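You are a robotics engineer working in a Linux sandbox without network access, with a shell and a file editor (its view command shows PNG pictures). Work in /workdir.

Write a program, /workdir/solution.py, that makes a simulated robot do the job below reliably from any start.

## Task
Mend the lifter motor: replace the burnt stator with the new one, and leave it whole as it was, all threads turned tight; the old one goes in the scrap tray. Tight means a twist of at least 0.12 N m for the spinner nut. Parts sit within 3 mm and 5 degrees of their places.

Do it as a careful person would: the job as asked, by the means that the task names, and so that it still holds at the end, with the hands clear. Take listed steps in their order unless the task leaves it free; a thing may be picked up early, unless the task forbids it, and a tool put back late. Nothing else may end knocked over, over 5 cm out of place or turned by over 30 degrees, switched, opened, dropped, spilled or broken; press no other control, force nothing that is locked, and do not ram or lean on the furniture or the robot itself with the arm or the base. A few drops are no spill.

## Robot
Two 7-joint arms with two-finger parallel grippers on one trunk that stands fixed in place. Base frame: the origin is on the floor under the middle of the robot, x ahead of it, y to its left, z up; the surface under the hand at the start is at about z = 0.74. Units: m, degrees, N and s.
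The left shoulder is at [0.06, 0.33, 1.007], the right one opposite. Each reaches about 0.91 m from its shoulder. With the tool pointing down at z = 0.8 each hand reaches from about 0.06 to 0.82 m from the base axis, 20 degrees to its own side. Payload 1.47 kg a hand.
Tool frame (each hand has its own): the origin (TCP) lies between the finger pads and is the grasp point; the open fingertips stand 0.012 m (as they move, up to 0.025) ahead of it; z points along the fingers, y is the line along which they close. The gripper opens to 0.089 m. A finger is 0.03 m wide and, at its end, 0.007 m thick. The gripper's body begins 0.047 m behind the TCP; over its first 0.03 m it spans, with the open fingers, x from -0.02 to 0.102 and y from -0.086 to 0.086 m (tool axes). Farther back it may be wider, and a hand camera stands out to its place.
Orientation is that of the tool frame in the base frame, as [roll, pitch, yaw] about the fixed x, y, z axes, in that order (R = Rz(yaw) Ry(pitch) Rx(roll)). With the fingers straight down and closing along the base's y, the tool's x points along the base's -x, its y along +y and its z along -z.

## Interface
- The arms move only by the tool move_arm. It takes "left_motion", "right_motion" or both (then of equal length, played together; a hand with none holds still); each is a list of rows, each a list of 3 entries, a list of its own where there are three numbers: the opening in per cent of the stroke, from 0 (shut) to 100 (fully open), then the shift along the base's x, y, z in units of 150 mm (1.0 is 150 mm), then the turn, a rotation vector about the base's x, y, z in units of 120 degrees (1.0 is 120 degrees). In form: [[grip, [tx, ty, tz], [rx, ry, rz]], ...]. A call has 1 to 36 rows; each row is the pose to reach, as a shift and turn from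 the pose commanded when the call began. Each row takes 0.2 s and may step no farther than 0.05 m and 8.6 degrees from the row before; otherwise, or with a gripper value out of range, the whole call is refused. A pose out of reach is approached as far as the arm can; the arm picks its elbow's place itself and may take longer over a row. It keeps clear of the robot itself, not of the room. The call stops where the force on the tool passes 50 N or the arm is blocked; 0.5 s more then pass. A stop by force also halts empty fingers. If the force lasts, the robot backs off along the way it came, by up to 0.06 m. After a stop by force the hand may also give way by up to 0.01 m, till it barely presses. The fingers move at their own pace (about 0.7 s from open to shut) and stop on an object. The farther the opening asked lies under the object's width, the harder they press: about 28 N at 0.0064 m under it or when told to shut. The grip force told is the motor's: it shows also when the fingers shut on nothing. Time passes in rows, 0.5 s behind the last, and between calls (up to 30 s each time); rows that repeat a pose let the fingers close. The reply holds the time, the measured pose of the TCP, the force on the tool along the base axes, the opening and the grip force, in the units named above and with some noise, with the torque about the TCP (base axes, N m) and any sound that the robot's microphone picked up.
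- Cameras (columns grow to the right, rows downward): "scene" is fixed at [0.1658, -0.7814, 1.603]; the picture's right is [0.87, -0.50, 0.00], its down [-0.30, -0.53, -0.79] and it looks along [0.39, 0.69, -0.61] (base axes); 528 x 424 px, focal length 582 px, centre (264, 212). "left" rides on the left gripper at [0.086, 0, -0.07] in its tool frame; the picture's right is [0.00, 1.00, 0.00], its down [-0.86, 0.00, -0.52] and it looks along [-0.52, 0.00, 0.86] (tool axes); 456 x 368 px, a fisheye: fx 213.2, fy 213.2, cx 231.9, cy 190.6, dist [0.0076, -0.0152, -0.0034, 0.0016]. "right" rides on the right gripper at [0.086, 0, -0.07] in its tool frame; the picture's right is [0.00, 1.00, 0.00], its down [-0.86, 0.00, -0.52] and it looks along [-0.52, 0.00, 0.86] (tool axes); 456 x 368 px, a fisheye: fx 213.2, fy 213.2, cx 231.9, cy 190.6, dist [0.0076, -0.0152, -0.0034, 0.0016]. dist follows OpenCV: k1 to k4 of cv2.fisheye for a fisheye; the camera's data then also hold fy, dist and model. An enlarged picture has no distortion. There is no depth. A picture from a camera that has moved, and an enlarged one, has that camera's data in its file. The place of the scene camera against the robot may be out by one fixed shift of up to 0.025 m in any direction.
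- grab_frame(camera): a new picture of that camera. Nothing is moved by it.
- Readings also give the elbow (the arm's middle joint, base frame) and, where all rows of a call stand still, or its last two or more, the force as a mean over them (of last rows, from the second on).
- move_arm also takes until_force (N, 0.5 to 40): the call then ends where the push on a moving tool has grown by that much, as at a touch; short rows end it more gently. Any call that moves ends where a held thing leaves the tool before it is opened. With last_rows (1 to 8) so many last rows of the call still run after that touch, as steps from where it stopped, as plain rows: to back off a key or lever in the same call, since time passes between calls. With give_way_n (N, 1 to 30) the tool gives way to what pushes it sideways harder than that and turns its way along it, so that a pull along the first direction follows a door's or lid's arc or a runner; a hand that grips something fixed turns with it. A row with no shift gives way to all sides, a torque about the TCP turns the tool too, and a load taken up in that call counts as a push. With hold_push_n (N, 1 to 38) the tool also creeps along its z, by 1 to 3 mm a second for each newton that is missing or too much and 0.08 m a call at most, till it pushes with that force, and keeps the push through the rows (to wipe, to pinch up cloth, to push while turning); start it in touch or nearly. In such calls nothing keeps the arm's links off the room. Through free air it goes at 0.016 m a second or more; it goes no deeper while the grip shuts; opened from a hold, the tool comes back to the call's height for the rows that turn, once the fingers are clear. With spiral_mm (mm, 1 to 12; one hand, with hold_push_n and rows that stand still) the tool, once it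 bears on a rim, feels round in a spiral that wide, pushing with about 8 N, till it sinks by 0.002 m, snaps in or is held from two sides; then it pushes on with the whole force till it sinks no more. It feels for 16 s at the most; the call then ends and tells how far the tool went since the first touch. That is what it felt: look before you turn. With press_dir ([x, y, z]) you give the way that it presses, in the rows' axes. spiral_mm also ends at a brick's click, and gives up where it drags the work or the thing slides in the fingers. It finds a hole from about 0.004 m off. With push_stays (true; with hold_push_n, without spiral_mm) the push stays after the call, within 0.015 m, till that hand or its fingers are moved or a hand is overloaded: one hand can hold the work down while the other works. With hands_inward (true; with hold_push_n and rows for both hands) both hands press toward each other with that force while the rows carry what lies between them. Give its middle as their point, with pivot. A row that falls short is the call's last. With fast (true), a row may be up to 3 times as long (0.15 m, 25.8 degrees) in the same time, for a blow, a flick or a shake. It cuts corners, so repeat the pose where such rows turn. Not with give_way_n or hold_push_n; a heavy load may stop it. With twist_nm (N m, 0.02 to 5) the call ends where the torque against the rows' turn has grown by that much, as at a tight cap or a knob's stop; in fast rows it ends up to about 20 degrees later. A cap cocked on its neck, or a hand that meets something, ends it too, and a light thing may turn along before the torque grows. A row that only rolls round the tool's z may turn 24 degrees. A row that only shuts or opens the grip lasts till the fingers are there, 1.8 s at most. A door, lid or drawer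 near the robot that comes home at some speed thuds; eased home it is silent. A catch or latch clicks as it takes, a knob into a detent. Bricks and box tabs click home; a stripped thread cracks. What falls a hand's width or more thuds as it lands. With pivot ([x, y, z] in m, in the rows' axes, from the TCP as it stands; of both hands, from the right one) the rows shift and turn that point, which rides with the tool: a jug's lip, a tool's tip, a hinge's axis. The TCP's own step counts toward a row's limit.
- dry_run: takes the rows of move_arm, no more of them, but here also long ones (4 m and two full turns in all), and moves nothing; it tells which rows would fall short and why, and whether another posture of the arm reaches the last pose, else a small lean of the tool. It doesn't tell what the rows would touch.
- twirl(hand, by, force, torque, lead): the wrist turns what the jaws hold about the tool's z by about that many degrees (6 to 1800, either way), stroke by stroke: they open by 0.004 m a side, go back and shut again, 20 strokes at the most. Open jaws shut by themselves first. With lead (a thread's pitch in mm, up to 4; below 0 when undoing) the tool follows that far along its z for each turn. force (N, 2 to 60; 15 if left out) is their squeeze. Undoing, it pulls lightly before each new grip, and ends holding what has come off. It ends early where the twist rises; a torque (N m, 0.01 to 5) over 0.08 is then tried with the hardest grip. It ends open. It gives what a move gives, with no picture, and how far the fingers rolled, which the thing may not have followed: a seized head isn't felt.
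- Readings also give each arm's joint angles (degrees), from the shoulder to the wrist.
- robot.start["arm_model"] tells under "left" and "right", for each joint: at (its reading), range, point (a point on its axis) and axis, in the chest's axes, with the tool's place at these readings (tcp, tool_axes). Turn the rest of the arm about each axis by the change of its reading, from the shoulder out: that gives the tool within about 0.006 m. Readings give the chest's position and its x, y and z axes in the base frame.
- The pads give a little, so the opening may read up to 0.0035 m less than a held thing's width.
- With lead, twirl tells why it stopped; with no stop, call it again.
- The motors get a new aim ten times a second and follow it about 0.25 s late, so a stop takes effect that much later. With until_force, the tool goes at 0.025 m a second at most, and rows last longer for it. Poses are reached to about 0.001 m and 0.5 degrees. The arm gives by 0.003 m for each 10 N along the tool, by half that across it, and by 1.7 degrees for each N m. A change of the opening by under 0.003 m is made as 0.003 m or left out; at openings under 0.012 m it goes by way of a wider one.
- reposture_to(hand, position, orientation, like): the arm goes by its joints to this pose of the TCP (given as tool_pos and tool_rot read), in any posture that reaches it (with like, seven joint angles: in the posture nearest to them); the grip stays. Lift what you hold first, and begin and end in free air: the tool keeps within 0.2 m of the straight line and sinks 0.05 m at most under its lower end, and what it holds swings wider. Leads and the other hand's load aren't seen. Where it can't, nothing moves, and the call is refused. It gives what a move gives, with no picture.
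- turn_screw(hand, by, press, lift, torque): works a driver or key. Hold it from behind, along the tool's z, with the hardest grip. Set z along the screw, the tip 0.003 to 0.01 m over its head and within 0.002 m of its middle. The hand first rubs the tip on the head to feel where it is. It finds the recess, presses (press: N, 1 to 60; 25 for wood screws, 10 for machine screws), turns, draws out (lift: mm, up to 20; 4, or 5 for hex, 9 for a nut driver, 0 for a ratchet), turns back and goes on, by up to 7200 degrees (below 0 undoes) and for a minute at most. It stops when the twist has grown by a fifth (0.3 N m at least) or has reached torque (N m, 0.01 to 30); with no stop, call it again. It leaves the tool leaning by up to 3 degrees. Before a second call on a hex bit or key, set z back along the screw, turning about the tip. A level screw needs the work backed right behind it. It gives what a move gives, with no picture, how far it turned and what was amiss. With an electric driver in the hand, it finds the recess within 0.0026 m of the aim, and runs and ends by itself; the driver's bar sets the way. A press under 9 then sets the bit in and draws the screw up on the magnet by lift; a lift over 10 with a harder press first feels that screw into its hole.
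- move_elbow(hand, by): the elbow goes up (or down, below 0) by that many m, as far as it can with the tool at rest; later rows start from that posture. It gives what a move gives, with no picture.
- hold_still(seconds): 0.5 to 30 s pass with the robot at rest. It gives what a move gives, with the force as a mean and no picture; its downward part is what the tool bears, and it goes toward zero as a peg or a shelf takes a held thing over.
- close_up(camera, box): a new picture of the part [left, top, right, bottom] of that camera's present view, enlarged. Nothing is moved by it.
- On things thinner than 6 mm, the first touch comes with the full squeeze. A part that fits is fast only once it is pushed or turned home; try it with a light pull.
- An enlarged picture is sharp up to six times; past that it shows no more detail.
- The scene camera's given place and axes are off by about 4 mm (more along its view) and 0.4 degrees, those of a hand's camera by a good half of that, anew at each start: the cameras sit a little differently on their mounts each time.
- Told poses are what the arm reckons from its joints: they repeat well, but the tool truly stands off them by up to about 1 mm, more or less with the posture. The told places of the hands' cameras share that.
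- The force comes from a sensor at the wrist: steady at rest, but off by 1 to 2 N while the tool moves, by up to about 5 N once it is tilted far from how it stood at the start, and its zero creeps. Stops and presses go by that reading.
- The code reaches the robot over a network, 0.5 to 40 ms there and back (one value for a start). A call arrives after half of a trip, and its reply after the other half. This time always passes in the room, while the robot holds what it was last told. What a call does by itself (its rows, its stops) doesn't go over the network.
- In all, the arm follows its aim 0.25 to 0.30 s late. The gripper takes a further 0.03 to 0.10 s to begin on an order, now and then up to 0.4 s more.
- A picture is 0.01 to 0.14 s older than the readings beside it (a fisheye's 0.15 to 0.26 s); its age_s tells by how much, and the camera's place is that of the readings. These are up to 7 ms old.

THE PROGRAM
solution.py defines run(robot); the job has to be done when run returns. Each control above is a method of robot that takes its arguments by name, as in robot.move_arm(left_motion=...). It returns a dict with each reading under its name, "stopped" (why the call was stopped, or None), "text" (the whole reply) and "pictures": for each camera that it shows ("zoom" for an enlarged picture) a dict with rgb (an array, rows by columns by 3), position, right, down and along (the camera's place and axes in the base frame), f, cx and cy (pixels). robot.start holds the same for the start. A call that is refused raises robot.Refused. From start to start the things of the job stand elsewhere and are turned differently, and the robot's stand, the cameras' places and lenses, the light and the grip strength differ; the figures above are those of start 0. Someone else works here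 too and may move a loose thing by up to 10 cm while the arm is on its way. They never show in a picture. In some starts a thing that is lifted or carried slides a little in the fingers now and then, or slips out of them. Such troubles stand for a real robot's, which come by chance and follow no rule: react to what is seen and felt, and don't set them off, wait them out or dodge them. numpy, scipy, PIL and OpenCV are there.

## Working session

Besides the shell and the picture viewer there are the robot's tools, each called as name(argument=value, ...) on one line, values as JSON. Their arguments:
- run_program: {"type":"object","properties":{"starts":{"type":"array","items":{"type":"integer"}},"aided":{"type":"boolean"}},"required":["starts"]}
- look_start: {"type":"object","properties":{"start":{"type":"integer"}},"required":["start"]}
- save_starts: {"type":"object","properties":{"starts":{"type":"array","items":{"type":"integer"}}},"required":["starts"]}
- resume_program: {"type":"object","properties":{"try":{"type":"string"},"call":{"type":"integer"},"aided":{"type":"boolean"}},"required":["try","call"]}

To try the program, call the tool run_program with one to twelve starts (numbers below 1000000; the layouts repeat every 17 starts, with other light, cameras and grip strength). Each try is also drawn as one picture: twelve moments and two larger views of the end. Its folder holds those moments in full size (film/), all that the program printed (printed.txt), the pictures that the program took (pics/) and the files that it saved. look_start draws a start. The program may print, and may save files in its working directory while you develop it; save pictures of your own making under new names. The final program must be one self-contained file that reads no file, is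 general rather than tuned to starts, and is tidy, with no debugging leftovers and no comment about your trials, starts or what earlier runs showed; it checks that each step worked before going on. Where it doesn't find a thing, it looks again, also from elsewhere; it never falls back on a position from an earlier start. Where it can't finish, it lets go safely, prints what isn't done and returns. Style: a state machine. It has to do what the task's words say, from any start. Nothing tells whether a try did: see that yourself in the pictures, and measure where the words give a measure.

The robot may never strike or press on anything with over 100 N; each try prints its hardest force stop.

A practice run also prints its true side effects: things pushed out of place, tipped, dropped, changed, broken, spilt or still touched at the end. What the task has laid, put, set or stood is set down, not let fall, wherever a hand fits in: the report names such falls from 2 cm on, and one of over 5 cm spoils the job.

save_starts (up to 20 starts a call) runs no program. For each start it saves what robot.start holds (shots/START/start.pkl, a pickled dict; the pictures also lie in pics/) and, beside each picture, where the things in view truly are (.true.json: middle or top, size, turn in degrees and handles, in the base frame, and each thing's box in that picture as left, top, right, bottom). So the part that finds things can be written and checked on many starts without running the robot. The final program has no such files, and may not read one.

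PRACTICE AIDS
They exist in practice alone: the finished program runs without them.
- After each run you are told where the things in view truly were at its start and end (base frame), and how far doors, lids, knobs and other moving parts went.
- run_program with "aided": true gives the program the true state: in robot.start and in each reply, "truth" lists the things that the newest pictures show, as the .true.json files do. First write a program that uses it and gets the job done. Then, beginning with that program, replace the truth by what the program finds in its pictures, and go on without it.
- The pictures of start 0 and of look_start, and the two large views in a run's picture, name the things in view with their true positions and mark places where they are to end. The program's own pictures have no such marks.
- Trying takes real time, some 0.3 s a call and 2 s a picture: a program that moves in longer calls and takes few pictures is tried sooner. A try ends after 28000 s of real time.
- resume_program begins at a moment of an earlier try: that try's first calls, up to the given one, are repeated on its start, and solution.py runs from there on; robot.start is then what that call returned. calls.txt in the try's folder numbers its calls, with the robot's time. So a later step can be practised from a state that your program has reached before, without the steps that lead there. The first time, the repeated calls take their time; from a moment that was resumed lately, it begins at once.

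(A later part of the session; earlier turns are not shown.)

```bash
cd /workdir && cat sol/f_work.py
```

```text
# ----------------------------------------------------------------------------- the worker

# A part in a hand; pose is in the tool's frame, stance as in a plan.
Hold = namedtuple("Hold", "arm part pose stance")

SEARCH_POINTS = np.array([(0, 0, 0), (0, -0.17, 0), (0, 0.17, 0), (-0.17, 0, 0), (0, -0.32, 0),
                          (0, 0.32, 0), (-0.17, -0.25, 0), (-0.17, 0.25, 0)])
WORK_AREA = Pose((0.66, 0.05, 0.75))
LIKELY, SURE = 0.75, 1.0  # the support of a sighting, over the part's clarity


def variants(part, pose, tilts=(0,)):
    """Guesses at a part's pose, tilted and turned about its middle."""
    return [part.turned(pose, turn(tilt * toward(way)) @ turn(spin * pose.axis))
            for tilt in tilts for way in np.arange(0.0, 360.0, 20 if tilt > FALLEN else 40 if tilt else 360)
            for spin in part.spins]


def likeliest(fits, margin):
    """The first of some fits, the simplest, that is within margin of the best one."""
    best = max(fit.support for fit in fits)
    return next(fit for fit in fits if fit.support >= best - margin)


class Worker:
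    """Looks for parts, takes them up and lays them down."""

    def __init__(self, robot):
        self.rig = Rig(robot)
        self.arms = [Arm(self.rig, side) for side in ("left", "right")]
        self.bench = Bench()
        self.hold = None
        self.helper = None
        self.tare = 0.0

    # --- moving

    def nearest(self, point):
        return min(self.arms, key=lambda arm: norm(point - arm.shoulder))

    def above(self, pose):
        return self.bench.above(pose) if self.bench.motor else pose

    def travel(self, arm, goal):
        """Take a hand over everything to above goal, once the other one is out of the way."""
        for other in self.arms:
            if other not in (arm, self.helper) and goal is not arm.home:
                self.travel(other, other.home)
        arm.move(self.above(arm.aim))
        arm.move(self.above(goal))

    def lower(self, arm, goal):
        """Come down to goal, where nothing should be."""
        stopped = arm.feel(goal, 6, step=4 * MM)
        if stopped:
            raise Trouble(f"on its way down, the {arm.side} arm {stopped}")

    # --- looking

    def calibrate(self, arm):
        """Show a camera its fingers, against one background after another."""
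        for pose in (arm.home, arm.home + 0.06 * X, arm.home + 0.12 * X):
            self.travel(arm, pose)
            if arm.calibrate():
                return
        raise Trouble(f"the {arm.side} camera does not see its fingers")

    def hover(self, point, height, arm=None):
        """Bring a camera to look down on a point; tells its arm."""
        arm = arm or self.nearest(point)
        heading = arm.outward(point)
        vantage = Pose(point + height * (UP - 0.57 * toward(heading)), tool_rot(heading, 25))
        vantage += max(0.4 - (vantage.pos - arm.shoulder) @ toward(heading), 0.0) * toward(heading)
        while arm.slack(self.above(vantage)) < 0.02:
            vantage += -0.01 * toward(heading)
        arm.opening = STROKE
        self.travel(arm, vantage)
        return arm

    def overlook(self, point, arm=None):
        """A wide view of the table about a point."""
        return self.hover(point, 0.23, arm).look(point, 0.45)

    def approach_motor(self):
        """Bring a hand over the motor, which its camera then sees aslant; tells its arm."""
        seat = self.bench.seat(NUT)
        arm = self.nearest(seat.pos)
        arm.opening = STROKE
        self.travel(arm, Pose(seat.pos + 0.05 * UP, tool_rot(arm.outward(seat.pos))))
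        return arm

    def balance_colours(self, arm):
        """Take the camera's colour cast from the grey board."""
        board = self.bench.board()
        view = self.overlook(board.pos, arm)
        grid = itertools.product(*np.linspace(-0.9 * BOARD_HALF, 0.9 * BOARD_HALF, 15).T, [0.0])
        arm.balance = arm.balance * view.balance(board(list(grid)))

    def sight(self, arm, part, guesses, radius):
        """Measure a loose part that may lie within radius of one of the guesses; tells how sure that is."""
        if guesses[0].tilt > INVERTED:
            pose, certainty = self.sight(arm, part, [part.flipped(guess) for guess in guesses], radius)
            return part.flipped(pose), certainty
        size = part.length if part is TRAY else np.hypot(part.width, part.height)
        view = arm.look(guesses[0].raised(part.height / 2).pos, size + 2 * radius + 0.01)
        spin = 8 if part in (BELL, TRAY) else 0
        spread = np.array([0.003, 0.003, 0.005, 8, 8, spin])
        free = max((match(part.outline, view, list(group), radius, spread)
                    for _, group in itertools.groupby(guesses, lambda guess: round(guess.tilt))),
                   key=lambda fit: fit.support)
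        level = part.at_rest(free.pose)
        middle, height = part.middle(level), part.middle(self.bench.grounded(part, level))[2]
        grounded = level + (view.hit(view.project(middle), height) - middle)
        swing = 8 if level.tilt > FALLEN else spin
        fits = [refine(part.outline, [view], pose, np.array([0.003, 0.003, rise, 0, 0, swing]), np.eye(3))
                for pose, rise in ((grounded, 0.0002), (level, 0.004))]
        fits.append(free)
        pose = likeliest(fits[:1] + [fit for fit in fits if not self.bench.sunk(part, fit.pose)], 0.08).pose
        certainty = part.has_colour(view, pose) * max(fit.support for fit in fits) / part.clarity
        if pose.tilt > FALLEN:
            certainty *= 0.88  # a side view has few edges, so other things match it more easily
        elif part in (NEW, BURNT):
            pose = teeth(view, pose)
        elif part is PROPELLER and certainty > LIKELY:
            pose = self.blades(arm, pose)
        return pose, certainty

    def inverted(self, arm, part, pose):
        """Whether a flat part shows the bevel of its underside."""
        if not part.bevel or pose.tilt > FALLEN:
            return False
        bevel = Outline([rim(part.bevel, part.height / MM, ANY, count=60)])
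        view = arm.look(pose.raised(part.height).pos, 0.04)
        return refine(bevel, [view], pose, np.array([0.0001] * 2 + [0] * 4), spans=(3, 3)).support > 0.2

    def blades(self, arm, hub):
        """The propeller's pose, turned by the least angle that puts its tips on its x axis."""
        middle = PROPELLER.middle(hub)
        tips = bearing(arm.look(middle, 0.24), PROPELLER.colour, middle, (0.07, 0.097), 180)
        return Pose(hub.pos, turn(wrap(tips - hub.yaw, 180) * UP) @ hub.rot)

    def candidates(self, view, part, any_colour):
        """Rough poses of what may be the part: near the board, and no picture on the leaflet."""
        bench, board = self.bench, self.bench.board()
        ignore = bench.things() if any_colour else bench.lookalikes(part)
        for pose in patches(view, part, board.pos[2] + part.waist, ignore, any_colour):
            ahead, aside, _ = board.inverse()(pose.pos) / [*BOARD_HALF, 1.0]
            if -2.3 < ahead < 1.1 and abs(aside) < 2.0:
                middle = view.hit(view.project(pose.pos), bench.floor(pose.pos) + part.waist)
                yield Pose(middle, pose.rot).raised(-part.waist)

    def sightings(self, part, last_seen):
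        """Look where the part was last; then fly over the table for its colour, or else its size."""
        tried = []
        if last_seen:
            yield self.identify(part, Pose(part.middle(last_seen), last_seen.upright().rot).raised(-part.waist))
        for point in self.bench.board()(SEARCH_POINTS):
            view = self.overlook(point)
            for any_colour in False, True:
                fresh = (rough for rough in self.candidates(view, part, any_colour)
                         if all(norm(rough.pos - place) > 0.008 for place in tried))
                for rough in itertools.islice(fresh, 3):
                    tried.append(rough.pos)
                    yield self.identify(part, rough)

    def identify(self, part, rough):
        """Look closely at what may be the part, in any posture; tells its pose and how sure that is."""
        arm = self.hover(rough.pos, 0.13 if part is TRAY else 0.1)
        tilts = (0, 18, 36) + part.rests[1:]
        guesses = [self.bench.grounded(part, guess) for guess in variants(part, rough, tilts)]
        pose, certainty = self.sight(arm, part, guesses, 0.02)
        return part.flipped(pose) if certainty > LIKELY and self.inverted(arm, part, pose) else pose, certainty

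    def find(self, part):
        """Search for a part: on the motor, if it could have fallen there, and then on the table."""
        bench = self.bench
        last_seen = bench.loose.get(part)
        bench.forget(part)
        fits_next = part in OLD_BUILD[len(bench.mounted):][:1] + NEW_BUILD[len(bench.mounted):][:1]
        if fits_next and self.measure_seat(self.approach_motor(), part):
            return
        found, best = None, LIKELY
        for pose, certainty in self.sightings(part, last_seen):
            if certainty > best:
                found, best = pose, certainty
            if best > SURE:
                break
        if found is None:
            raise Trouble(f"the {part.name} is nowhere to be seen")
        bench.loose[part] = found

    def strays(self):
        """Look the board over; tells the parts that are no longer where they were."""
        view = self.overlook(self.bench.board().pos)

        def is_there(part, pose):
            middle = part.middle(pose)
            roughs = patches(view, part, middle[2], any_colour=part is NEW and FALLEN < pose.tilt < INVERTED)
            return any(norm((rough.pos - middle)[:2]) < 0.015 for rough in roughs)

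        return [part for part, pose in self.bench.loose.items() if not is_there(part, pose)]

    def find_motor(self):
        """Search for the bell; the board under it and the boom's dark end give the motor's yaw."""
        for point in WORK_AREA(SEARCH_POINTS):
            arm = self.nearest(point)
            for rough in patches(self.overlook(point), BELL, point[2] + 0.045)[:3]:
                guesses = variants(BELL, Pose(rough.pos - 0.015 * UP))
                spread = np.array([0.003, 0.003, 0.004, 0, 0, 8])
                bell = match(BELL_OUTLINE, arm.look(rough.pos, 0.11), guesses, 0.028, spread)
                if bell.support < 0.3:
                    continue
                seat = bell.pose.raised(-BELL.seat).pos
                view = self.overlook(seat + BOARD_TOP * UP)
                guesses = [Pose(seat, turn(yaw * UP)) for yaw in range(0, 180, 6)]
                board = match(BOARD_OUTLINE, view, guesses, 0.008, np.array([0.003] * 3 + [0, 0, 8]))
                if board.support > 0.25:
                    ends = [Pose(seat, turn(flip * UP) @ board.pose.rot) for flip in (0, 180)]
                    dark = ring(0.008, 0.0)[None] + 0.125 * Y
                    self.bench.motor = max(ends, key=lambda end: view.shows(SOOT, end(dark)).sum())
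                    return
        raise Trouble("the motor is nowhere to be seen")

    def measure_motor(self, arm):
        """Measure the motor's axis by the best mark that it now shows."""
        bench = self.bench
        part = next((part for part in (BELL, NEW, BURNT) if part in bench.mounted), None)
        outline, guesses = POST_OUTLINE, [bench.motor]
        if part:
            outline, guesses = part.outline, variants(part, bench.seat(part))
        view = arm.look(bench.motor.pos + 0.015 * UP, 0.075)
        spread = np.array([0.003, 0.003, 0.003, 1, 1, 8 if part is BELL else 0])
        pose, support = match(outline, view, guesses, 0.012, spread)
        if support < 0.3:
            raise Trouble("the motor is not where it was")
        bench.motor = Pose(pose.raised(-part.seat if part else 0.0).pos, bench.motor.rot)
        if part:
            bench.yaws[part] = (pose if part is BELL else teeth(view, pose)).yaw - bench.motor.yaw

    def measure_seat(self, arm, part):
        """See whether a part is on the motor's axis: on its seat, or stuck above it."""
        bench = self.bench
        bench.forget(part)
        seat = bench.motor @ Pose(part.seat * UP, turn(bench.yaws[part] * UP))
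        view = arm.look(seat.raised(part.height / 2 + 0.003).pos, np.hypot(part.width, part.height) + 0.03)
        spread = np.array([0.0003, 0.0003, 0.003, 0, 0, 8 if part is BELL else 0])
        pose, support = max((refine(part.outline, [view], guess.raised(rise), spread)
                             for guess in variants(part, seat) for rise in np.arange(0, 13, 1.5) * MM),
                            key=lambda fit: fit.support)
        rise = pose.pos[2] - seat.pos[2]
        if support < 0.42 or rise < -0.0025:
            return False
        if part is PROPELLER:
            pose = self.blades(arm, pose)
        if part is NUT:
            bench.slackness = rise
        bench.yaws[part] = pose.yaw - bench.motor.yaw
        if rise < {NUT: 0.009, BELL: 0.005}.get(part, 0.0025):
            bench.mounted.append(part)
        else:
            bench.loose[part] = pose
        return True

    def measure(self, arm, part):
        """Measure a part that the hand is about to take, or to lay something in."""
        bench = self.bench
        expected = bench.pose(part)
        if part in bench.mounted:
            self.measure_motor(arm)
            if part is PROPELLER:
                bench.yaws[part] = self.blades(arm, bench.seat(part)).yaw - bench.motor.yaw
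            if part is NUT and not self.measure_seat(arm, part):
                raise Trouble("the nut is not on the shaft")
            return bench.seat(part)
        tilts = (0, 12) if expected.tilt > FALLEN else (0,)  # one side view leaves the tilt in doubt
        pose, certainty = self.sight(arm, part, variants(part, expected, tilts), 0.012)
        if certainty < LIKELY and not bench.in_view(part, arm.pose(arm.mount.pos)):
            return expected
        if certainty < LIKELY:
            bench.forget(part)
            raise Trouble(f"the {part.name} is no longer where it was")
        if expected.tilt > FALLEN:  # a planned grip is not to roll round with it
            pose = Pose(pose.pos, align(expected.axis, pose.axis) @ expected.rot)
        bench.loose[part] = pose
        return pose

    def measure_hold(self):
        """Measure how the part sits in the fingers, where it may have slid down or turned."""
        self.check_hold()
        arm, part, pose, _ = self.hold
        view = arm.look((arm.pose @ pose).raised(part.height / 2).pos + -0.004 * UP,
                        np.hypot(part.width, part.height) + 0.025)
        level = turn(heading_of(view.tool.rot) * UP)
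        guesses = [view.tool @ pose + -sag * UP for sag in np.arange(0, 13, 1.5) * MM]
        spin = 3 if part is BELL else 0
        firm, sagged, turned = np.array([(0.002, 0.0003, 0, 0, 0, spin), (0.0005, 0.0003, 0.002, 0, 0, spin),
                                         (0.003, 0.001, 0.002, 0, 6, spin)])
        pitched = [part.turned(guess, turn(pitch * level[:, 1]))
                   for guess in guesses[::2] for pitch in (0, -10, 10)]
        slid = max((refine(part.outline, [view], guess, sagged, level) for guess in guesses),
                   key=lambda fit: fit.support)
        fit = likeliest([refine(part.outline, [view], guesses[0], firm, level), slid], 0.07)
        fit = likeliest([fit, match(part.outline, view, pitched, 0.006, turned, level)], 0.15)
        if fit.support > 0.4:
            self.hold = self.hold._replace(pose=view.tool.inverse() @ fit.pose)
        return fit.support > 0.4

    # --- handling

    def aim_at(self, part, plan):
        """Measure a part; tells the tool pose for the planned grip, if that still holds good."""
        tool = self.measure(plan.arm, part) @ plan.grip
        if self.bench.room(part, tool) < 0.5 * MM or norm(turn_of(tool.rot @ plan.arm.aim.rot.T)) > 20:
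            raise Trouble(f"the {part.name} lies otherwise than it seemed")
        return tool

    def reach(self, part, plan):
        """Bring the open fingers to both sides of a part."""
        arm = plan.arm
        tool = self.bench.pose(part) @ plan.grip
        self.bench.missed[part].append(heading_of(tool.rot))
        arm.opening = part.width + FINGER_PLAY
        self.travel(arm, tool + 0.035 * UP)
        self.tare = arm.load
        tool = self.aim_at(part, plan)
        way = unit(UP - tool.rot[2, 1] * tool.rot[:, 1])
        arm.move(tool + way * (arm.aim.pos[2] - tool.pos[2]) / way[2])
        if part in self.bench.loose and self.bench.in_view(part, tool(arm.mount.pos) + 0.03 * way):
            self.lower(arm, tool + 0.03 * way)
            tool = self.aim_at(part, plan)
            arm.move(tool + 0.03 * way)
        if arm.feel(tool, 4, step=2.5 * MM) and (arm.pose.pos - tool.pos) @ way > 2.5 * MM:
            raise Trouble(f"the fingers did not get down beside the {part.name}")
        self.bench.missed[part].clear()

    def grasp(self, part, plan):
        """Shut the fingers on a part."""
        arm = plan.arm
        arm.grip(0.0)
        if not arm.holds(part.width):
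            self.bench.loose.pop(part, None)
            raise Trouble(f"the fingers did not get hold of the {part.name}")
        return Hold(arm, part, plan.grip.inverse(), plan.stance)

    def snagged(self, arm, part):
        """Whether the motor hangs on a gripped part; it is then let down again."""
        if not arm.holds(part.width) or arm.load - self.tare < 1.2:
            return False
        arm.feel(arm.aim + -0.03 * UP, 4)
        return True

    def lift(self, hold):
        """Lift a gripped part clear of where it was."""
        arm, part = hold[:2]
        mounted = part in self.bench.mounted
        clear = self.above(arm.aim)
        self.bench.forget(part)
        self.hold = hold
        if mounted:
            arm.feel(arm.aim + 0.008 * UP, 8, step=4 * MM)
            if self.snagged(arm, part):
                self.hold = None
                raise Trouble(f"the motor came up with the {part.name}")
        self.check_hold()
        arm.move(clear, step=0.008 if mounted else 0.04)
        self.check_hold()

    def choose(self, part, arms, styles):
        plan = self.bench.plan(part, arms, styles)
        if plan is None:
            raise Trouble(f"no hand has room to take the {part.name}")
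        return plan

    def take(self, part, plan):
        self.reach(part, plan)
        self.lift(self.grasp(part, plan))

    def check_hold(self):
        arm, part = self.hold[:2]
        if not arm.holds(part.width):
            self.hold = None
            raise Trouble(f"the {part.name} slipped out of the fingers")

    def tool_for(self, target):
        """The tool pose that has the held part at target."""
        return target @ self.hold.pose.inverse()

    def stand_back(self, target, back, aside):
        """Hover off target, so that the camera sees it past the held part."""
        arm, tool = self.hold.arm, self.tool_for(target)
        side = tool.rot[:, 1] * np.sign(tool.rot[:, 1] @ (arm.shoulder - tool.pos))
        self.travel(arm, tool + (aside * side - back * toward(heading_of(tool.rot))))

    def release(self):
        """Open the fingers; tells where the part was left."""
        arm, part, pose, _ = self.hold
        left = arm.pose @ pose
        self.hold = None
        arm.grip(part.width + FINGER_PLAY)
        return left

    def set_down(self, target):
        """Lower the held part until it is felt to stand on something, and let it go."""
        arm, part = self.hold[:2]
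        self.travel(arm, self.tool_for(target))
        self.lower(arm, self.tool_for(target) + 0.022 * UP)
        if target.tilt < FALLEN:
            self.measure_hold()
        touched = arm.feel(self.tool_for(target) + -0.01 * UP, 3)
        self.check_hold()
        if not touched or arm.pose.pos[2] > self.tool_for(target).pos[2] + 0.012:
            raise Trouble(f"the {part.name} did not come down where it should")
        self.bench.loose[part] = self.release()
        arm.move(self.above(arm.aim))

    def park(self):
        """Lay the held part on a free place of the board."""
        bench, part = self.bench, self.hold.part
        bound_for = bench.loose.get(TRAY, bench.motor) if part is BURNT else bench.motor
        spots = bench.spots(part, self.nearest(bound_for.pos))
        for batch in np.array_split(np.array(spots[::2], object), len(spots) // 12 + 1):
            options = [bench.best_turn(self.hold, spot) for spot in batch]
            cost, target = min(options, key=lambda option: option[0], default=(np.inf, None))
            if np.isfinite(cost):
                self.set_down(target)
                if target.tilt < INVERTED:
                    bench.loose[part] = part.at_rest(bench.loose[part])
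                return
        raise Trouble(f"there is no room to lay the {part.name} down")

    def let_down(self):
        """The last resort: lower the held part where it is until it touches, and let it go."""
        arm = self.hold.arm
        arm.feel(Pose([*arm.aim.pos[:2], self.bench.floor(arm.aim.pos)], arm.aim.rot), 3, step=4 * MM)
        self.release()
        arm.move(self.above(arm.aim))
```

```bash
cd /workdir && cat sol/d_arm.py; cat sol/a_geo.py
```

```text
# ----------------------------------------------------------------------------- the robot

STROKE = 0.0889
SETTLING_ROWS = 3
FINGER_HALF_WIDTH = 0.015


def fingertip(gap):
    """How far the fingertips stand ahead of the TCP; they swing on 55 mm links."""
    return np.sqrt(0.055 ** 2 - (gap / 2 - 0.009) ** 2) - 0.030


def hand_skin(gap):
    """Points on the fingers, knuckles, body and camera of a gripper, in the tool's frame."""
    tip, inner = fingertip(gap), gap / 2
    boxes = [((-0.015, inner, tip - 0.02), (0.015, inner + 0.0075, tip), 0.006),
             ((-0.015, inner, -0.035), (0.015, inner + 0.015, tip - 0.02), 0.01),
             ((-0.02, 0, -0.077), (0.02, 0.05 + 0.4 * gap, -0.035), 0.014),
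             ((-0.072, 0, -0.15), (0.04, 0.06, -0.095), 0.02),
             ((0.02, 0, -0.12), (0.11, 0.022, -0.047), 0.02)]
    half = np.array([point for low, high, pitch in boxes for point in itertools.product(
        *(np.linspace(a, b, int(np.ceil((b - a) / pitch)) + 1) for a, b in zip(low, high)))])
    return np.concatenate([half, half * [1, -1, 1]])


def tool_rot(heading, lean=0.0):
    """Fingers down and the camera's side toward heading; lean tips the fingers that way."""
    return turn(heading * UP) @ turn(-lean * Y) @ np.diag([1.0, -1.0, -1.0])


def heading_of(rot):
    return azimuth(rot[:, 1]) + 90.0


class Rig:
    """The robot's controls, and its latest readings."""

    def __init__(self, robot):
        self.robot = robot
        self.readings = robot.start
        self.heard = ""

    def call(self, control, **arguments):
        try:
            reply = getattr(self.robot, control)(**arguments)
        except self.robot.Refused as refusal:
            raise Trouble(f"{control} was refused: {refusal}") from refusal
        self.heard += str(reply.get("heard", ""))
        if "left_tool_pos" in reply:
            self.readings = reply
        return reply


class Arm:
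    """One arm with its gripper and its camera."""

    def __init__(self, rig, side):
        self.rig, self.side = rig, side
        start = rig.robot.start
        chest = Pose(start["chest position"], np.array(start["chest axes"]).T)
        model = start["arm_model"][side]
        self.shoulder = chest(model["point"][0])
        self.roll_sense = -np.sign(np.dot(model["axis"][6], model["tool_axes"][2]))
        self.home = Pose(self.shoulder * [1, 1.09, 0] + [0.42, 0, 1.0], tool_rot(0, 15))
        self.posture = [*self.read("joint angles")[:6], 0.0]
        self.cramped = False
        self.aim = self.pose
        self.opening = self.gap
        self.lens = start["pictures"][side]
        lens_axes = np.array([self.lens[name] for name in ("right", "down", "along")]).T
        self.mount = self.pose.inverse() @ Pose(self.lens["position"], lens_axes)
        self.told_mounts = [self.mount.pos]
        self.balance = np.ones(3)

    def read(self, name):
        return self.rig.readings[f"{self.side}_{name}"]

    @property
    def pose(self):
        rot = Rotation.from_euler("xyz", self.read("tool_rot"), degrees=True).as_matrix()
        return Pose(self.read("tool_pos"), rot)

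    @property
    def gap(self):
        return self.read("finger_gap")

    @property
    def last_joint(self):
        return self.roll_sense * self.read("joint angles")[6]

    @property
    def load(self):
        """The weight that hangs on the tool."""
        return -self.rig.readings.get(f"{self.side}_mean force", self.read("wrist_force"))[2]

    def holds(self, width):
        return self.opening == 0 and -3.5 * MM < self.gap - width < 2.5 * MM

    def outward(self, point):
        return azimuth(point - self.shoulder)

    def roll(self, pose):
        """Heading from the outward direction, which is about the last joint's angle."""
        return wrap(heading_of(pose.rot) - self.outward(pose.pos))

    def slack(self, pose):
        """How much farther the arm could stretch at that pose."""
        wrist = pose.raised(-0.247).pos - self.shoulder
        across = norm(np.cross(wrist, pose.axis)) - 0.076
        return 0.649 - np.hypot(wrist @ pose.axis, across)

    def is_at(self, pose, shift, swing):
        reached = self.pose
        return norm(reached.pos - pose.pos) < shift and norm(turn_of(reached.rot @ pose.rot.T)) < swing

    def path(self, goal, step):
        """Poses on the straight way to goal, rolling the way that the last joint allows."""
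        start, joint = self.aim, self.last_joint
        first = self.outward(start.pos) + joint + wrap(self.roll(start) - joint)
        swing = self.outward(goal.pos) + self.roll(goal) - first
        if abs(wrap(swing)) < 2.0:
            swing = wrap(swing)
        bend = turn_of(turn(-swing * UP) @ goal.rot @ start.rot.T)
        shift = goal.pos - start.pos
        count = int(np.ceil(max(norm(shift) / step, (abs(swing) + norm(bend)) / 8.0, 1.0)))
        poses = [Pose(start.pos + part * shift, turn(part * swing * UP) @ turn(part * bend) @ start.rot)
                 for part in np.arange(1, count + 1) / count]
        calls = int(np.ceil(max(count / 32, (abs(swing) + norm(bend)) / 160)))
        return np.array_split(np.array(poses, object), calls)

    def play(self, poses, **options):
        """One call of move_arm; keeps track of the commanded pose, which rows start from."""
        start = self.aim
        rows = [[100.0 * min(self.opening / STROKE, 1.0), ((pose.pos - start.pos) / 0.15).tolist(),
                 (turn_of(pose.rot @ start.rot.T) / 120.0).tolist()] for pose in poses]
        rows += rows[-1:] * SETTLING_ROWS
        reply = self.rig.call("move_arm", **{f"{self.side}_motion": rows}, **options)
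        goal = poses[-1]
        if reply["stopped"]:
            way = unit(goal.pos - start.pos)
            goal = goal + ((self.pose.pos - goal.pos) @ way) * way
        if not self.is_at(goal, 2.5 * MM, 1.5):
            self.aim = self.pose
        else:
            self.aim = goal if options else goal + 0.3 * (self.pose.pos - goal.pos)
        self.cramped |= abs(wrap(self.roll(self.aim) - self.last_joint)) > 90  # the wrist has turned over
        return reply

    def move(self, goal, step=0.04):
        """Move through free air."""
        if norm(goal.pos - self.aim.pos) < 0.3 * MM and norm(turn_of(goal.rot @ self.aim.rot.T)) < 0.3:
            return
        shortfalls = 0
        while shortfalls < 2:
            poses, *later = self.path(goal, step)
            stopped = self.play(poses)["stopped"]
            if stopped:
                raise Trouble(f"the {self.side} arm {stopped}")
            if not self.is_at(poses[-1], 4 * MM, 3.0):
                shortfalls += 1
            elif not later:
                return
        self.cramped = True
        raise Trouble(f"the {self.side} arm fell short of its goal")

    def relax(self):
        """Go home in a posture like the first one, which leaves all joints room."""
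        with suppress(Trouble):
            self.move(Pose([*self.aim.pos[:2], self.home.pos[2]], self.aim.rot))
        angles = Rotation.from_matrix(self.home.rot).as_euler("xyz", degrees=True)
        self.rig.call("reposture_to", hand=self.side, position=self.home.pos.tolist(),
                      orientation=angles.tolist(), like=self.posture)
        self.aim, self.cramped = self.pose, False

    def feel(self, goal, force, step=1.5 * MM):
        """Creep to goal; tells what stopped the hand on the way, if anything did."""
        stops = (self.play(poses, until_force=force)["stopped"] for poses in self.path(goal, step))
        return next(filter(None, stops), None)

    def press(self, force):
        """Push along the fingers for a moment, and ease off again."""
        for push in (force, 1):
            self.play([self.aim] * 5, hold_push_n=push)
            self.aim = self.pose

    def grip(self, opening):
        self.opening = opening
        self.play([self.aim])

    def twirl(self, **arguments):
        reply = self.rig.call("twirl", hand=self.side, **arguments)
        self.aim = self.pose
        self.opening = 0.0 if self.read("grasp_force") > 5 else self.gap
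        return reply

    def calibrate(self):
        """Correct the camera's place on the hand by the fingers; tells whether it sees them both."""
        view = self.look(self.pose(fingertip(self.gap) * UP), 0.12)
        outline, spread = finger_outline(self.gap), np.array([3 * MM] * 3 + [0] * 3)
        guesses = [view.tool + shift * MM * unit(view.tool.pos - view.eye) for shift in range(-15, 16, 3)]
        fit = match(outline, view, guesses, 12 * MM, spread, tries=len(guesses))
        if fit.support < 0.7:
            return False
        self.mount += -view.tool.inverse()(fit.pose.pos)
        return True

    def look(self, point, field):
        """An enlarged picture about a point, showing a square of that width there."""
        ray = (self.pose @ self.mount).inverse()(point)
        off_axis = np.radians(angle_between(ray, UP))
        pixel = [self.lens["cx"], self.lens["cy"]] + self.lens["f"] * off_axis * unit(ray[:2])
        size = np.array(self.lens["rgb"].shape[1::-1])
        half = int(np.clip(self.lens["f"] * np.arctan(field / 2 / norm(ray)), 36, size.min() / 2))
        middle = np.clip(np.round(pixel), half, size - half)
        box = [int(value) for value in np.append(middle - half, middle + half)]
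        picture = self.rig.call("close_up", camera=self.side, box=box)["pictures"]["zoom"]
        # The camera's told place is steadier than the tool's, so the tool is placed from it.
        told = self.pose
        self.told_mounts.append(told.inverse()(picture["position"]))
        tool = Pose(picture["position"] - told.rot @ np.mean(self.told_mounts, axis=0), told.rot)
        return View(picture, tool(self.mount.pos), tool, self.balance)

"""Mend the lifter motor: strip it, swap the burnt stator for the new one, build it up again.

The job is a state machine (class Job). Every thing is measured by fitting its outline to
enlarged pictures of the hands' cameras, just before it is touched and again once it is held.
Lengths are in metres (the parts' drawings in millimetres), angles in degrees.
"""
import itertools
from collections import Counter, namedtuple
from contextlib import suppress
from copy import copy
from enum import Enum

import cv2
import numpy as np
from scipy.spatial.transform import Rotation

MM = 0.001
X, Y, UP = np.eye(3)


class Trouble(Exception):
    """A step did not work out; its state may be tried again."""


# ----------------------------------------------------------------------------- geometry

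def norm(vectors):
    return np.linalg.norm(vectors, axis=-1)


def unit(vectors):
    return vectors / (norm(vectors)[..., None] + 1e-12)


def wrap(angle, period=360.0):
    return (angle + period / 2) % period - period / 2


def toward(angle):
    """The level unit vector(s) with that azimuth."""
    angle = np.radians(angle)
    return np.stack([np.cos(angle), np.sin(angle), 0.0 * angle], axis=-1)


def azimuth(vector):
    return np.degrees(np.arctan2(vector[1], vector[0]))


def angle_between(a, b):
    return np.degrees(np.arctan2(norm(np.cross(a, b)), a @ b))


def turn(vector):
    """The rotation matrix of a rotation vector."""
    return Rotation.from_rotvec(vector, degrees=True).as_matrix()


def turn_of(matrix):
    return Rotation.from_matrix(matrix).as_rotvec(degrees=True)


def align(a, b):
    """The smallest rotation that takes direction a to direction b."""
    pivot = np.cross(a, b)
    return turn(angle_between(a, b) * (unit(pivot) if norm(pivot) > 1e-9 else X))


class Pose:
    """A frame. A part's has its origin amid its underside and z along its axis."""

    def __init__(self, pos, rot=np.eye(3)):
        self.pos = np.array(pos, float)
        self.rot = rot

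    def __call__(self, points):
        return self.pos + np.asarray(points) @ self.rot.T

    def __matmul__(self, other):
        return Pose(self(other.pos), self.rot @ other.rot)

    def __add__(self, shift):
        return Pose(self.pos + shift, self.rot)

    def inverse(self):
        return Pose(-self.rot.T @ self.pos, self.rot.T)

    def raised(self, height):
        return self + height * self.axis

    def upright(self):
        return Pose(self.pos, align(self.axis, UP) @ self.rot)

    @property
    def axis(self):
        return self.rot[:, 2]

    @property
    def tilt(self):
        return angle_between(self.axis, UP)

    @property
    def yaw(self):
        return azimuth(self.upright().rot[:, 0])


# An obstacle: all that lies under a rectangle, widened by radius. top is the rectangle's frame.
Block = namedtuple("Block", "top half_x half_y radius")


def block(frame, middle, half_x=0.0, half_y=0.0, radius=0.0):
    return Block(frame @ Pose(middle), half_x, half_y, radius)


def gaps(points, obstacle):
    """How far points are beside a block, and how far above it."""
    local = obstacle.top.inverse()(points)
    beside = np.maximum(np.abs(local[..., :2]) - [obstacle.half_x, obstacle.half_y], 0.0)
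    return norm(beside) - obstacle.radius, local[..., 2]


def clearance(points, blocks):
    """The least distance from the blocks; heights are known well, so they count tenfold."""
    return min(np.maximum(beside, 10 * above).min()
               for beside, above in (gaps(points, obstacle) for obstacle in blocks))


def covered(points, eye, blocks):
    """Whether an eye sees one of the blocks in the direction of each point."""
    rays = points + np.linspace(-0.02, 0.16, 10)[:, None, None] * (eye - points)
    return np.any([(beside < 0.004) & (above < 0.002)
                   for beside, above in (gaps(rays, obstacle) for obstacle in blocks)], axis=(0, 1))
```

```bash
cd /workdir && cat sol/b_vis.py; ls dev; cat dev/handov.py | head -60; cat dev/x_near.py; cat dev/t_bev.py; cat dev/off.py
```

```text
# ----------------------------------------------------------------------------- vision

# Weights of R, G and B whose sum falls when an edge is crossed outward. ANY takes any edge.
BLUE, RED = np.array([(-1, 0, 1), (1, -1.3, 0.3)], float)
LIGHT, STEEL, DARK = np.array([(0.33, 0.33, 0.33), (0, 0, 1), (-1, 0, 0)], float)
ANY = np.zeros(3)
# Where an edge is seen from: how far out, and how far up, the face beside it looks.
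ALL, NEAR, FAR, TOP = (0, 0), (1, 0), (-1, 0), (0, 1)

Colour = namedtuple("Colour", "hue spread saturation brightness")
Edge = namedtuple("Edge", "points tangents outward tints facing")
Fit = namedtuple("Fit", "pose support")


class View:
    """An enlarged picture with its pinhole camera and the pose of the hand that took it."""

    def __init__(self, picture, eye, tool, balance=1.0):
        self.eye, self.tool = eye, tool
        self.axes = np.array([picture["right"], picture["down"], picture["along"]], float)
        self.focal = picture["f"]
        self.centre = np.array([picture["cx"], picture["cy"]])
        rgb = (picture["rgb"] * np.asarray(balance)).astype(np.float32)
        gain = 200.0 / max(float(np.percentile(rgb.max(axis=2), 90)), 80.0)
        self.rgb = cv2.GaussianBlur(gain * rgb, (0, 0), 1.0)
        self.size = np.array(rgb.shape[1::-1])

    def project(self, points):
        local = (points - self.eye) @ self.axes.T
        return self.centre + self.focal * local[..., :2] / local[..., 2:]

    def hit(self, pixel, height):
        """Where the ray through a pixel meets a level plane."""
        ray = np.append((np.array(pixel) - self.centre) / self.focal, 1.0) @ self.axes
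        return self.eye + ray * (height - self.eye[2]) / ray[2]

    def scale(self, point):
        """Pixels per metre at that point."""
        return self.focal / ((point - self.eye) @ self.axes[2])

    def contains(self, pixels):
        return np.all((pixels > 1) & (pixels < self.size - 2), axis=-1)

    def balance(self, points):
        """Make grey what most of the points show; tells the gains."""
        pixels = self.project(points)
        grey = np.median(sample(self.rgb, pixels[None])[0, self.contains(pixels)], axis=0) + 1.0
        self.rgb *= grey.mean() / grey
        return grey.mean() / grey

    def shows(self, colour, points):
        """Whether the picture has that colour at each of a grid of points."""
        pixels = self.project(points)
        hue, saturation, value = cv2.split(cv2.cvtColor(sample(self.rgb, pixels), cv2.COLOR_RGB2HSV))
        return ((np.abs(wrap(hue - colour.hue)) <= colour.spread) & (saturation >= colour.saturation)
                & (value <= colour.brightness) & self.contains(pixels))

    def stands_out(self, points):
        """Whether the picture differs from its surroundings at each of a grid of points."""
        pixels = self.project(points)
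        rgb = np.minimum(sample(self.rgb, pixels), 255).astype(np.uint8)
        return (norm(rgb - cv2.medianBlur(rgb, 41).astype(float)) > 45) & self.contains(pixels)

    def behind_fingers(self, points):
        """Whether the wide open fingers hide each point."""
        eye, rays = self.tool.inverse()(self.eye), (points - self.eye) @ self.tool.rot
        by_tips = eye + rays * (0.012 - eye[2]) / rays[..., 2:]
        return (by_tips[..., 0] < 0.018) & (np.abs(by_tips[..., 1]) > 0.042)

    def slopes(self, points, normals):
        """How fast each point's image runs along its normal as the point moves."""
        local = (points - self.eye) @ self.axes.T
        radial = -np.sum(normals * local[:, :2], axis=1) / local[:, 2]
        return self.focal / local[:, 2:] * np.column_stack([normals, radial]) @ self.axes


def sample(image, pixels):
    pixels = pixels.astype(np.float32)
    return cv2.remap(image, pixels[..., 0], pixels[..., 1], cv2.INTER_LINEAR,
                     borderMode=cv2.BORDER_REPLICATE)


def edge(points, tangents, outward, tint, side=ALL):
    return Edge(*np.broadcast_arrays(points * MM, tangents, outward, tint, side[0] * outward + side[1] * UP))


def ring(radius, height, count=180):
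    return radius * toward(np.arange(count) * 360.0 / count) + height * UP


def rim(radius, height, tint, side=TOP, count=40, centre=0.0):
    outward = ring(1.0, 0.0, count)
    points = ring(radius, height, count) + centre
    return edge(points, np.cross(UP, outward), outward, tint, side)


def line(start, end, outward, tint, count=12):
    points = np.linspace(start, end, count)
    return edge(points, unit(points[-1] - points[0]), np.array(outward, float), tint)


def silhouette(view, cloud, count=90):
    """Evenly spaced points round the image of a convex body, and their outward normals."""
    pixels = view.project(cloud)
    corners = cv2.convexHull(pixels.astype(np.float32), returnPoints=False)[:, 0]
    corners = np.append(corners, corners[0])
    sides = np.diff(pixels[corners], axis=0)
    way = np.append(0.0, np.cumsum(norm(sides)))
    stops = (np.arange(count) + 0.5) * way[-1] / count
    points = np.column_stack([np.interp(stops, way, column) for column in cloud[corners].T])
    return points, unit(sides[np.searchsorted(way, stops) - 1, ::-1] * [1, -1])


class Outline:
    """What a thing shows in a picture: the silhouette of its convex hull, and edges on it."""

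    def __init__(self, edges=(), hull=(), tint=ANY):
        self.edges = Edge(*map(np.concatenate, zip(*edges))) if edges else None
        self.hull = np.concatenate(hull) * MM if hull else None
        self.tint = tint

    def trace(self, pose, view):
        """Points of the outline in the room, with their image normals and their tints."""
        pieces = []
        if self.hull is not None:
            points, normals = silhouette(view, pose(self.hull))
            pieces.append((points, normals, np.tile(self.tint, (len(points), 1))))
        if self.edges is not None:
            edges = self.edges
            sight = unit(pose.inverse()(view.eye) - edges.points.mean(axis=0))
            seen = edges.facing @ sight >= 0.1 * norm(edges.facing) + 0.3 * np.abs(edges.facing[:, 2])
            points = pose(edges.points[seen])
            tangents, outward = (
                view.project(points + 0.1 * MM * way[seen] @ pose.rot.T) - view.project(points)
                for way in (edges.tangents, edges.outward))
            normals = unit(tangents[:, ::-1] * [1, -1])
            normals *= np.sign(np.sum(normals * outward, axis=1))[:, None]
            pieces.append((points, normals, edges.tints[seen]))
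        return [np.concatenate(column) for column in zip(*pieces)]


def contrast(gradients, tints):
    """Strength of the expected kind of edge, from outward colour gradients (n, k, 3)."""
    tinted = -np.einsum("nkc,nc->nk", gradients, tints)
    return np.where(tints.any(axis=1)[:, None], tinted, 0.6 * norm(gradients))


def find_edges(view, pixels, normals, tints, span):
    """Offset along each normal to the best edge within span pixels, and whether there is one."""
    steps = np.arange(-span, span + 0.1, 0.5)
    colours = sample(view.rgb, pixels[:, None] + steps[:, None] * normals[:, None])
    strength = contrast(np.gradient(colours, 0.5, axis=1), tints)
    before, middle, after = strength[:, :-2], strength[:, 1:-1], strength[:, 2:]
    peaks = (middle >= before) & (middle > after) & (middle > 2.0)
    merit = peaks * np.sqrt(np.abs(middle)) * np.exp(-(steps[1:-1] / span) ** 2)
    best = np.arange(len(pixels)), np.argmax(merit, axis=1)
    bend = np.minimum(before[best] - 2 * middle[best] + after[best], -1e-6)
    offsets = steps[1:-1][best[1]] + 0.25 * np.clip((before[best] - after[best]) / bend, -1, 1)
    return offsets, peaks[best] & view.contains(pixels)


def slide(outline, view, guesses, radius):
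    """Slide each guessed pose across the picture to where its outline matches; best first."""
    span = radius * view.scale(guesses[0].pos)
    pitch = max(span / 16, 1.5)
    steps = np.arange(-span, span + 0.1, pitch)
    shifts = np.array(list(itertools.product(steps, steps)))
    soft = cv2.GaussianBlur(view.rgb, (0, 0), max(0.7 * pitch, 1.5))
    down, right = np.gradient(soft * max(0.7 * pitch, 1.5), axis=(0, 1))
    found = []
    for pose in guesses:
        points, normals, tints = (column[::2] for column in outline.trace(pose, view))
        pixels = view.project(points)[:, None] + shifts
        gradients = (sample(right, pixels) * normals[:, None, :1]
                     + sample(down, pixels) * normals[:, None, 1:])
        scores = np.mean(np.tanh(contrast(gradients, tints) / 12) * view.contains(pixels), axis=0)
        middle = points.mean(axis=0)
        moved = view.hit(view.project(middle) + shifts[np.argmax(scores)], middle[2])
        found.append((scores.max(), pose + (moved - middle)))
    return [pose for _, pose in sorted(found, key=lambda pair: -pair[0])]


def refine(outline, views, guess, spread, axes=None, spans=(10, 7, 5, 4, 3, 3)):
    """Fit a pose to the edges. spread: expected error along, then about, axes or the guess's."""
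    frame = np.kron(np.eye(2), guess.rot if axes is None else axes)
    spread = np.concatenate([spread[:3], np.radians(spread[3:])]) + 1e-7
    prior = frame @ np.diag(spread ** -2.0) @ frame.T
    pose, support = guess, 0.0
    for span in spans:
        rows, misses, matched = [], [], []
        for view in views:
            points, normals, tints = outline.trace(pose, view)
            offsets, found = find_edges(view, view.project(points), normals, tints, span)
            slopes = view.slopes(points, normals)
            rows.append(np.hstack([slopes, np.cross(points - pose.pos, slopes)])[found])
            misses.append(offsets[found])
            matched.append(found & (np.abs(offsets) < 1.5))
        rows, misses = np.concatenate(rows), np.concatenate(misses)
        support = sum(map(np.sum, matched)) / max(sum(map(len, matched)), 60)
        drift = np.append(pose.pos - guess.pos, np.radians(turn_of(pose.rot @ guess.rot.T)))
        step = np.zeros(6)
        for _ in range(4):
            weights = 0.25 / (1 + ((misses - rows @ step) / (0.3 * span)) ** 2)
            step = np.linalg.solve(rows.T * weights @ rows + prior,
                                   rows.T * weights @ misses - prior @ drift)
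        pose = Pose(pose.pos + step[:3], turn(np.degrees(step[3:])) @ pose.rot)
    return Fit(pose, support)


def match(outline, view, guesses, radius, spread, axes=None, tries=4):
    """The best fit of an outline that lies within radius of one of the guessed poses."""
    starts = slide(outline, view, guesses, radius)[:tries]
    return max((refine(outline, [view], pose, spread, axes) for pose in starts),
               key=lambda fit: fit.support)


def patches(view, part, level, ignore=None, any_colour=False):
    """Rough poses of the patches of a part's colour on a level plane, the likeliest first."""
    cell = 1.5 * MM
    columns, rows = np.meshgrid(np.arange(400), np.arange(400))
    corner = view.hit(view.centre, level) - 200 * cell * (X + Y)
    points = corner + cell * np.dstack([columns, rows, 0 * rows])
    mask = view.stands_out(points) if any_colour else view.shows(part.colour, points)
    mask &= ~view.behind_fingers(points)
    if ignore:
        mask[mask] = ~covered(points[mask], view.eye, ignore)

    def morph(image, operation, size):
        disc = cv2.getStructuringElement(cv2.MORPH_ELLIPSE, (int(size / cell) | 1,) * 2)
        return cv2.morphologyEx(image.astype(np.uint8), operation, disc)

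    if any_colour:
        mask = morph(morph(mask, cv2.MORPH_CLOSE, 5 * MM), cv2.MORPH_OPEN, 8 * MM)
    else:
        too_wide = morph(morph(mask, cv2.MORPH_OPEN, part.patch), cv2.MORPH_DILATE, 12 * MM)
        mask = morph(mask & (too_wide == 0), cv2.MORPH_CLOSE, 16 * MM)
    found = []
    for contour in cv2.findContours(mask, cv2.RETR_EXTERNAL, cv2.CHAIN_APPROX_SIMPLE)[0]:
        middle, size, angle = cv2.minAreaRect(contour)
        misfit = norm(np.log((np.sort(size) + 1) * cell / [part.width, part.length]))
        yaw = angle if size[0] > size[1] else angle + 90.0
        found.append((misfit, Pose(corner + cell * np.append(middle, 0.0), turn(yaw * UP))))
    return [pose for misfit, pose in sorted(found, key=lambda pair: pair[0]) if misfit < 1.4]


def bearing(view, colour, centre, radii, period):
    """The azimuth in which a colour runs out from centre."""
    angles = np.arange(360.0)
    rays = centre + np.linspace(*radii, 30)[:, None, None] * toward(angles)
    cover = view.shows(colour, rays).reshape(-1, period).mean(axis=0)
    offsets = wrap(angles[:period] - angles[:period, None], period)
    peak = np.argmax(np.exp(-(offsets / 6.0) ** 2) @ cover)
    weights = cover * (np.abs(offsets[peak]) < 10)
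    return angles[peak] + weights @ offsets[peak] / (weights.sum() + 1e-9)


def teeth(view, pose):
    """A stator's pose, turned by the least angle that puts a tooth on its x axis."""
    angles = np.arange(0.0, 360.0, 2.0)
    shades = sample(view.rgb, view.project(pose(0.0125 * toward(angles) + 0.013 * UP))[None])[0, :, 0]
    phase = np.angle(shades @ np.exp(12j * np.radians(angles)), deg=True) / 12
    return pose @ Pose((0, 0, 0), turn(phase * UP))
base.py
bell.pkl
build.py
calib.py
clean_061.py
clean_065.py
collect.py
cover.pkl
dbg.py
drops.py
drops2.py
e1.py
e2.py
e3.py
e4.py
e5.py
e6.py
e7.py
e8.py
ed.py
ev.py
ev2.py
ev2s.py
ev3.py
ev4.py
exp_nut.py
fing.py
handov.py
last.py
lay.py
lg.sh
meas.py
mont.py
off.py
prof.py
scan.py
t2.py
t3.py
t4.py
t5.py
t_base.py
t_bear.py
t_bell.py
t_bell2.py
t_bev.py
t_bev2.py
t_cal.py
t_cal2.py
t_lean.py
t_nudge.py
t_odd.py
t_patch.py
t_right.py
t_right2.py
t_shares.py
t_sight.py
t_spots.py
t_sweep.py
tilts.py
util.py
vw.py
x1.py
x2.py
x_drag.py
x_look.py
x_near.py
x_pull.py
x_pyaw.py
x_tip.py
import sys,pickle; sys.path.insert(0,'/workdir/dev')
from mont import mont
from base import *
import itertools
def boxes(g):
    t=tip(g); h=g/2
    B=[]
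    for s in(-1,1):
        B+=[((-.015,.015),(s*h,s*(h+.0075)),(t-.02,t)),((-.015,.015),(s*h,s*(h+.013)),(t-.045,t-.02))]
    B+=[((-.02,.02),(-h-.042,h+.042),(-.077,t-.045)),((-.04,.04),(-.06,.06),(-.16,-.077)),((.0,.11),(-.022,.022),(-.12,-.047)),((-.075,-.04),(-.025,.025),(-.16,-.11)),((-.045,.045),(-.045,.045),(-.3,-.16))]
    return B
ims=[]
for s,h in((12,'right'),(4,'right'),(16,'left'),(11,'left'),(10,'left'),(6,'right')):
    d=pickle.load(open(f'shots/{s}/start.pkl','rb')); pic=d['pictures']['scene']; p,q=pose_of(d,h)
    im=cv2.resize(pic['rgb'][:,:,::-1],None,fx=2,fy=2,interpolation=cv2.INTER_CUBIC)
    for b in boxes(0.0889):
        C=np.array(list(itertools.product(*b))); uv=project(pic,p+q.apply(C))*2+.5
        for i in range(8):
            for k in(1,2,4):
                if i&k==0: cv2.line(im,tuple(uv[i].astype(int)),tuple(uv[i|k].astype(int)),(0,255,0),1)
    c=(project(pic,p+q.apply([0.02,0,-.1]))[0]*2).astype(int)
    im=cv2.copyMakeBorder(im,400,400,400,400,0)
    ims.append(im[c[1]+100:c[1]+700,c[0]+150:c[0]+650])
mont(ims,'/workdir/m.png',3,(500,600))
def _EXPERIMENT(j):
    b=j.bench
    for a in j.arms: a.aim=a.pose; a.opening=a.gap
    for p in (PROPELLER,NUT,WASHER): b.loose.pop(p,None)
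    j.done.discard(State.REVIEW)
    f=j.handlers[State.FIT]
    def stop(part):
        f(part); raise SystemExit
    j.handlers[State.FIT]=stop
    j.run()
exec(open('/workdir/dev/off.py').read())
from multiprocessing import Pool
CS=np.array([(x,y,0.803) for x in (0.64,0.69,0.74) for y in (0.03,0.08,0.13,0.18)])
def bev(v,pose,r):
    return refine(Outline([rim(r,10,ANY,count=60)]),[v],pose,np.array([0.0001]*2+[0]*4),spans=(3,3)).support
def one(d):
    cv2.setNumThreads(1)
    fs=sorted(glob.glob(d+'/pics/*zoom.png'))
    for fn in fs[::-1][:45]:
        p=json.load(open(fn[:-3]+'json')); ax=np.array([p['right'],p['down'],p['along']])
        l=(CS+0.008*UP-p['position'])@ax.T; uv=np.array([p['cx'],p['cy']])+p['f']*l[:,:2]/l[:,2:]
        k=np.argmin(norm(uv-228))
        if norm(uv[k]-228)>90 or p['f']/l[k,2]<4000: continue
        p['rgb']=cv2.imread(fn)[:,:,::-1]; v=View(p,np.array(p['position']),None)
        f=match(HUB_OUTLINE,v,[Pose(CS[k])],0.01,np.array([0.003,0.003,0.004,0,0,0]))
        ring_=f.pose(ring(0.007,0.01,40))[None]
        if f.support>0.42 and v.shows(PROPELLER.colour,ring_).mean()>0.5:
            c=v.project(f.pose.raised(0.01).pos); h=0.011*v.scale(f.pose.pos)
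            im=cv2.warpAffine(p['rgb'][:,:,::-1].copy(),np.array([[45/h,0,45-45/h*c[0]],[0,45/h,45-45/h*c[1]]]),(90,90))
            cv2.putText(im,d.split('start')[1],(1,11),0,0.4,(255,255,255),1)
            return d[5:],round(bev(v,f.pose,4.5),2),im
    return d[5:],None,None
if __name__=='__main__':
    ds=[d for r in ('049','051','054','057','059','061','062','065') for d in sorted(glob.glob('runs/%s_*'%r))]
    R=Pool(4).map(one,ds)
    print('none',[r[0] for r in R if r[1] is None]); print(sorted([r[:2] for r in R if r[1] is not None],key=lambda r:-r[1])[:8])
    ims=[r[2] for r in R if r[2] is not None]; ims+=[np.zeros((90,90,3),np.uint8)]*(-len(ims)%14)
    cv2.imwrite('m.png',np.vstack([np.hstack(ims[i:i+14]) for i in range(0,len(ims),14)]))
import glob,pickle,json,cv2,numpy as np
exec(''.join(open(f).read() for f in sorted(glob.glob('/workdir/sol/?_*.py'))))
np.set_printoptions(precision=4,suppress=True,linewidth=200)
def load(run):
    """fits of a run dir, each with its view"""
    d=run if '/' in run else glob.glob('/workdir/runs/%s*'%run)[0]
    snap,fits=pickle.load(open(d+'/dbg.pkl','rb'))
    if fits and 'pic' not in fits[0]:
        calls=[int(l.split()[0]) for l in open(d+'/calls.txt') if 'close_up' in l]
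        pics=dict(zip(calls,sorted(glob.glob(d+'/pics/*zoom.png'))))
    for f in fits:
        if 'pic' in f: p=dict(f['pic']); p['rgb']=cv2.imdecode(p['rgb'],1)
        else:
            p=json.load(open(pics[f['n']][:-3]+'json')); p['rgb']=cv2.imread(pics[f['n']])[:,:,::-1]
        f['view']=View(p,f['eye'],Pose(*f['tool'])); f['P']=Pose(*f['pose']); f['run']=d.split('/')[-1]
    return fits
def draw(view,outline,pose,txt=''):
    im=np.clip(view.rgb[:,:,::-1],0,255).astype(np.uint8).copy()
    for u,w in view.project(outline.trace(pose,view)[0]):
        if abs(u)<2000 and abs(w)<2000: cv2.circle(im,(int(round(u)),int(round(w))),1,(0,255,0),-1)
    cv2.putText(im,txt,(3,18),0,0.6,(0,255,255),2); return im
import sys; sys.path.insert(0,'/workdir/dev'); from mont import mont
def pic(run,n):
    d=glob.glob('/workdir/runs/%s'%run)[0]
    calls=[int(l.split()[0]) for l in open(d+'/calls.txt') if 'close_up' in l]
    f=dict(zip(calls,sorted(glob.glob(d+'/pics/*zoom.png'))))[min(c for c in calls if c>=n)]
    p=json.load(open(f[:-3]+'json')); p['rgb']=cv2.imread(f)[:,:,::-1]
    return View(p,np.array(p['position']),None)
```

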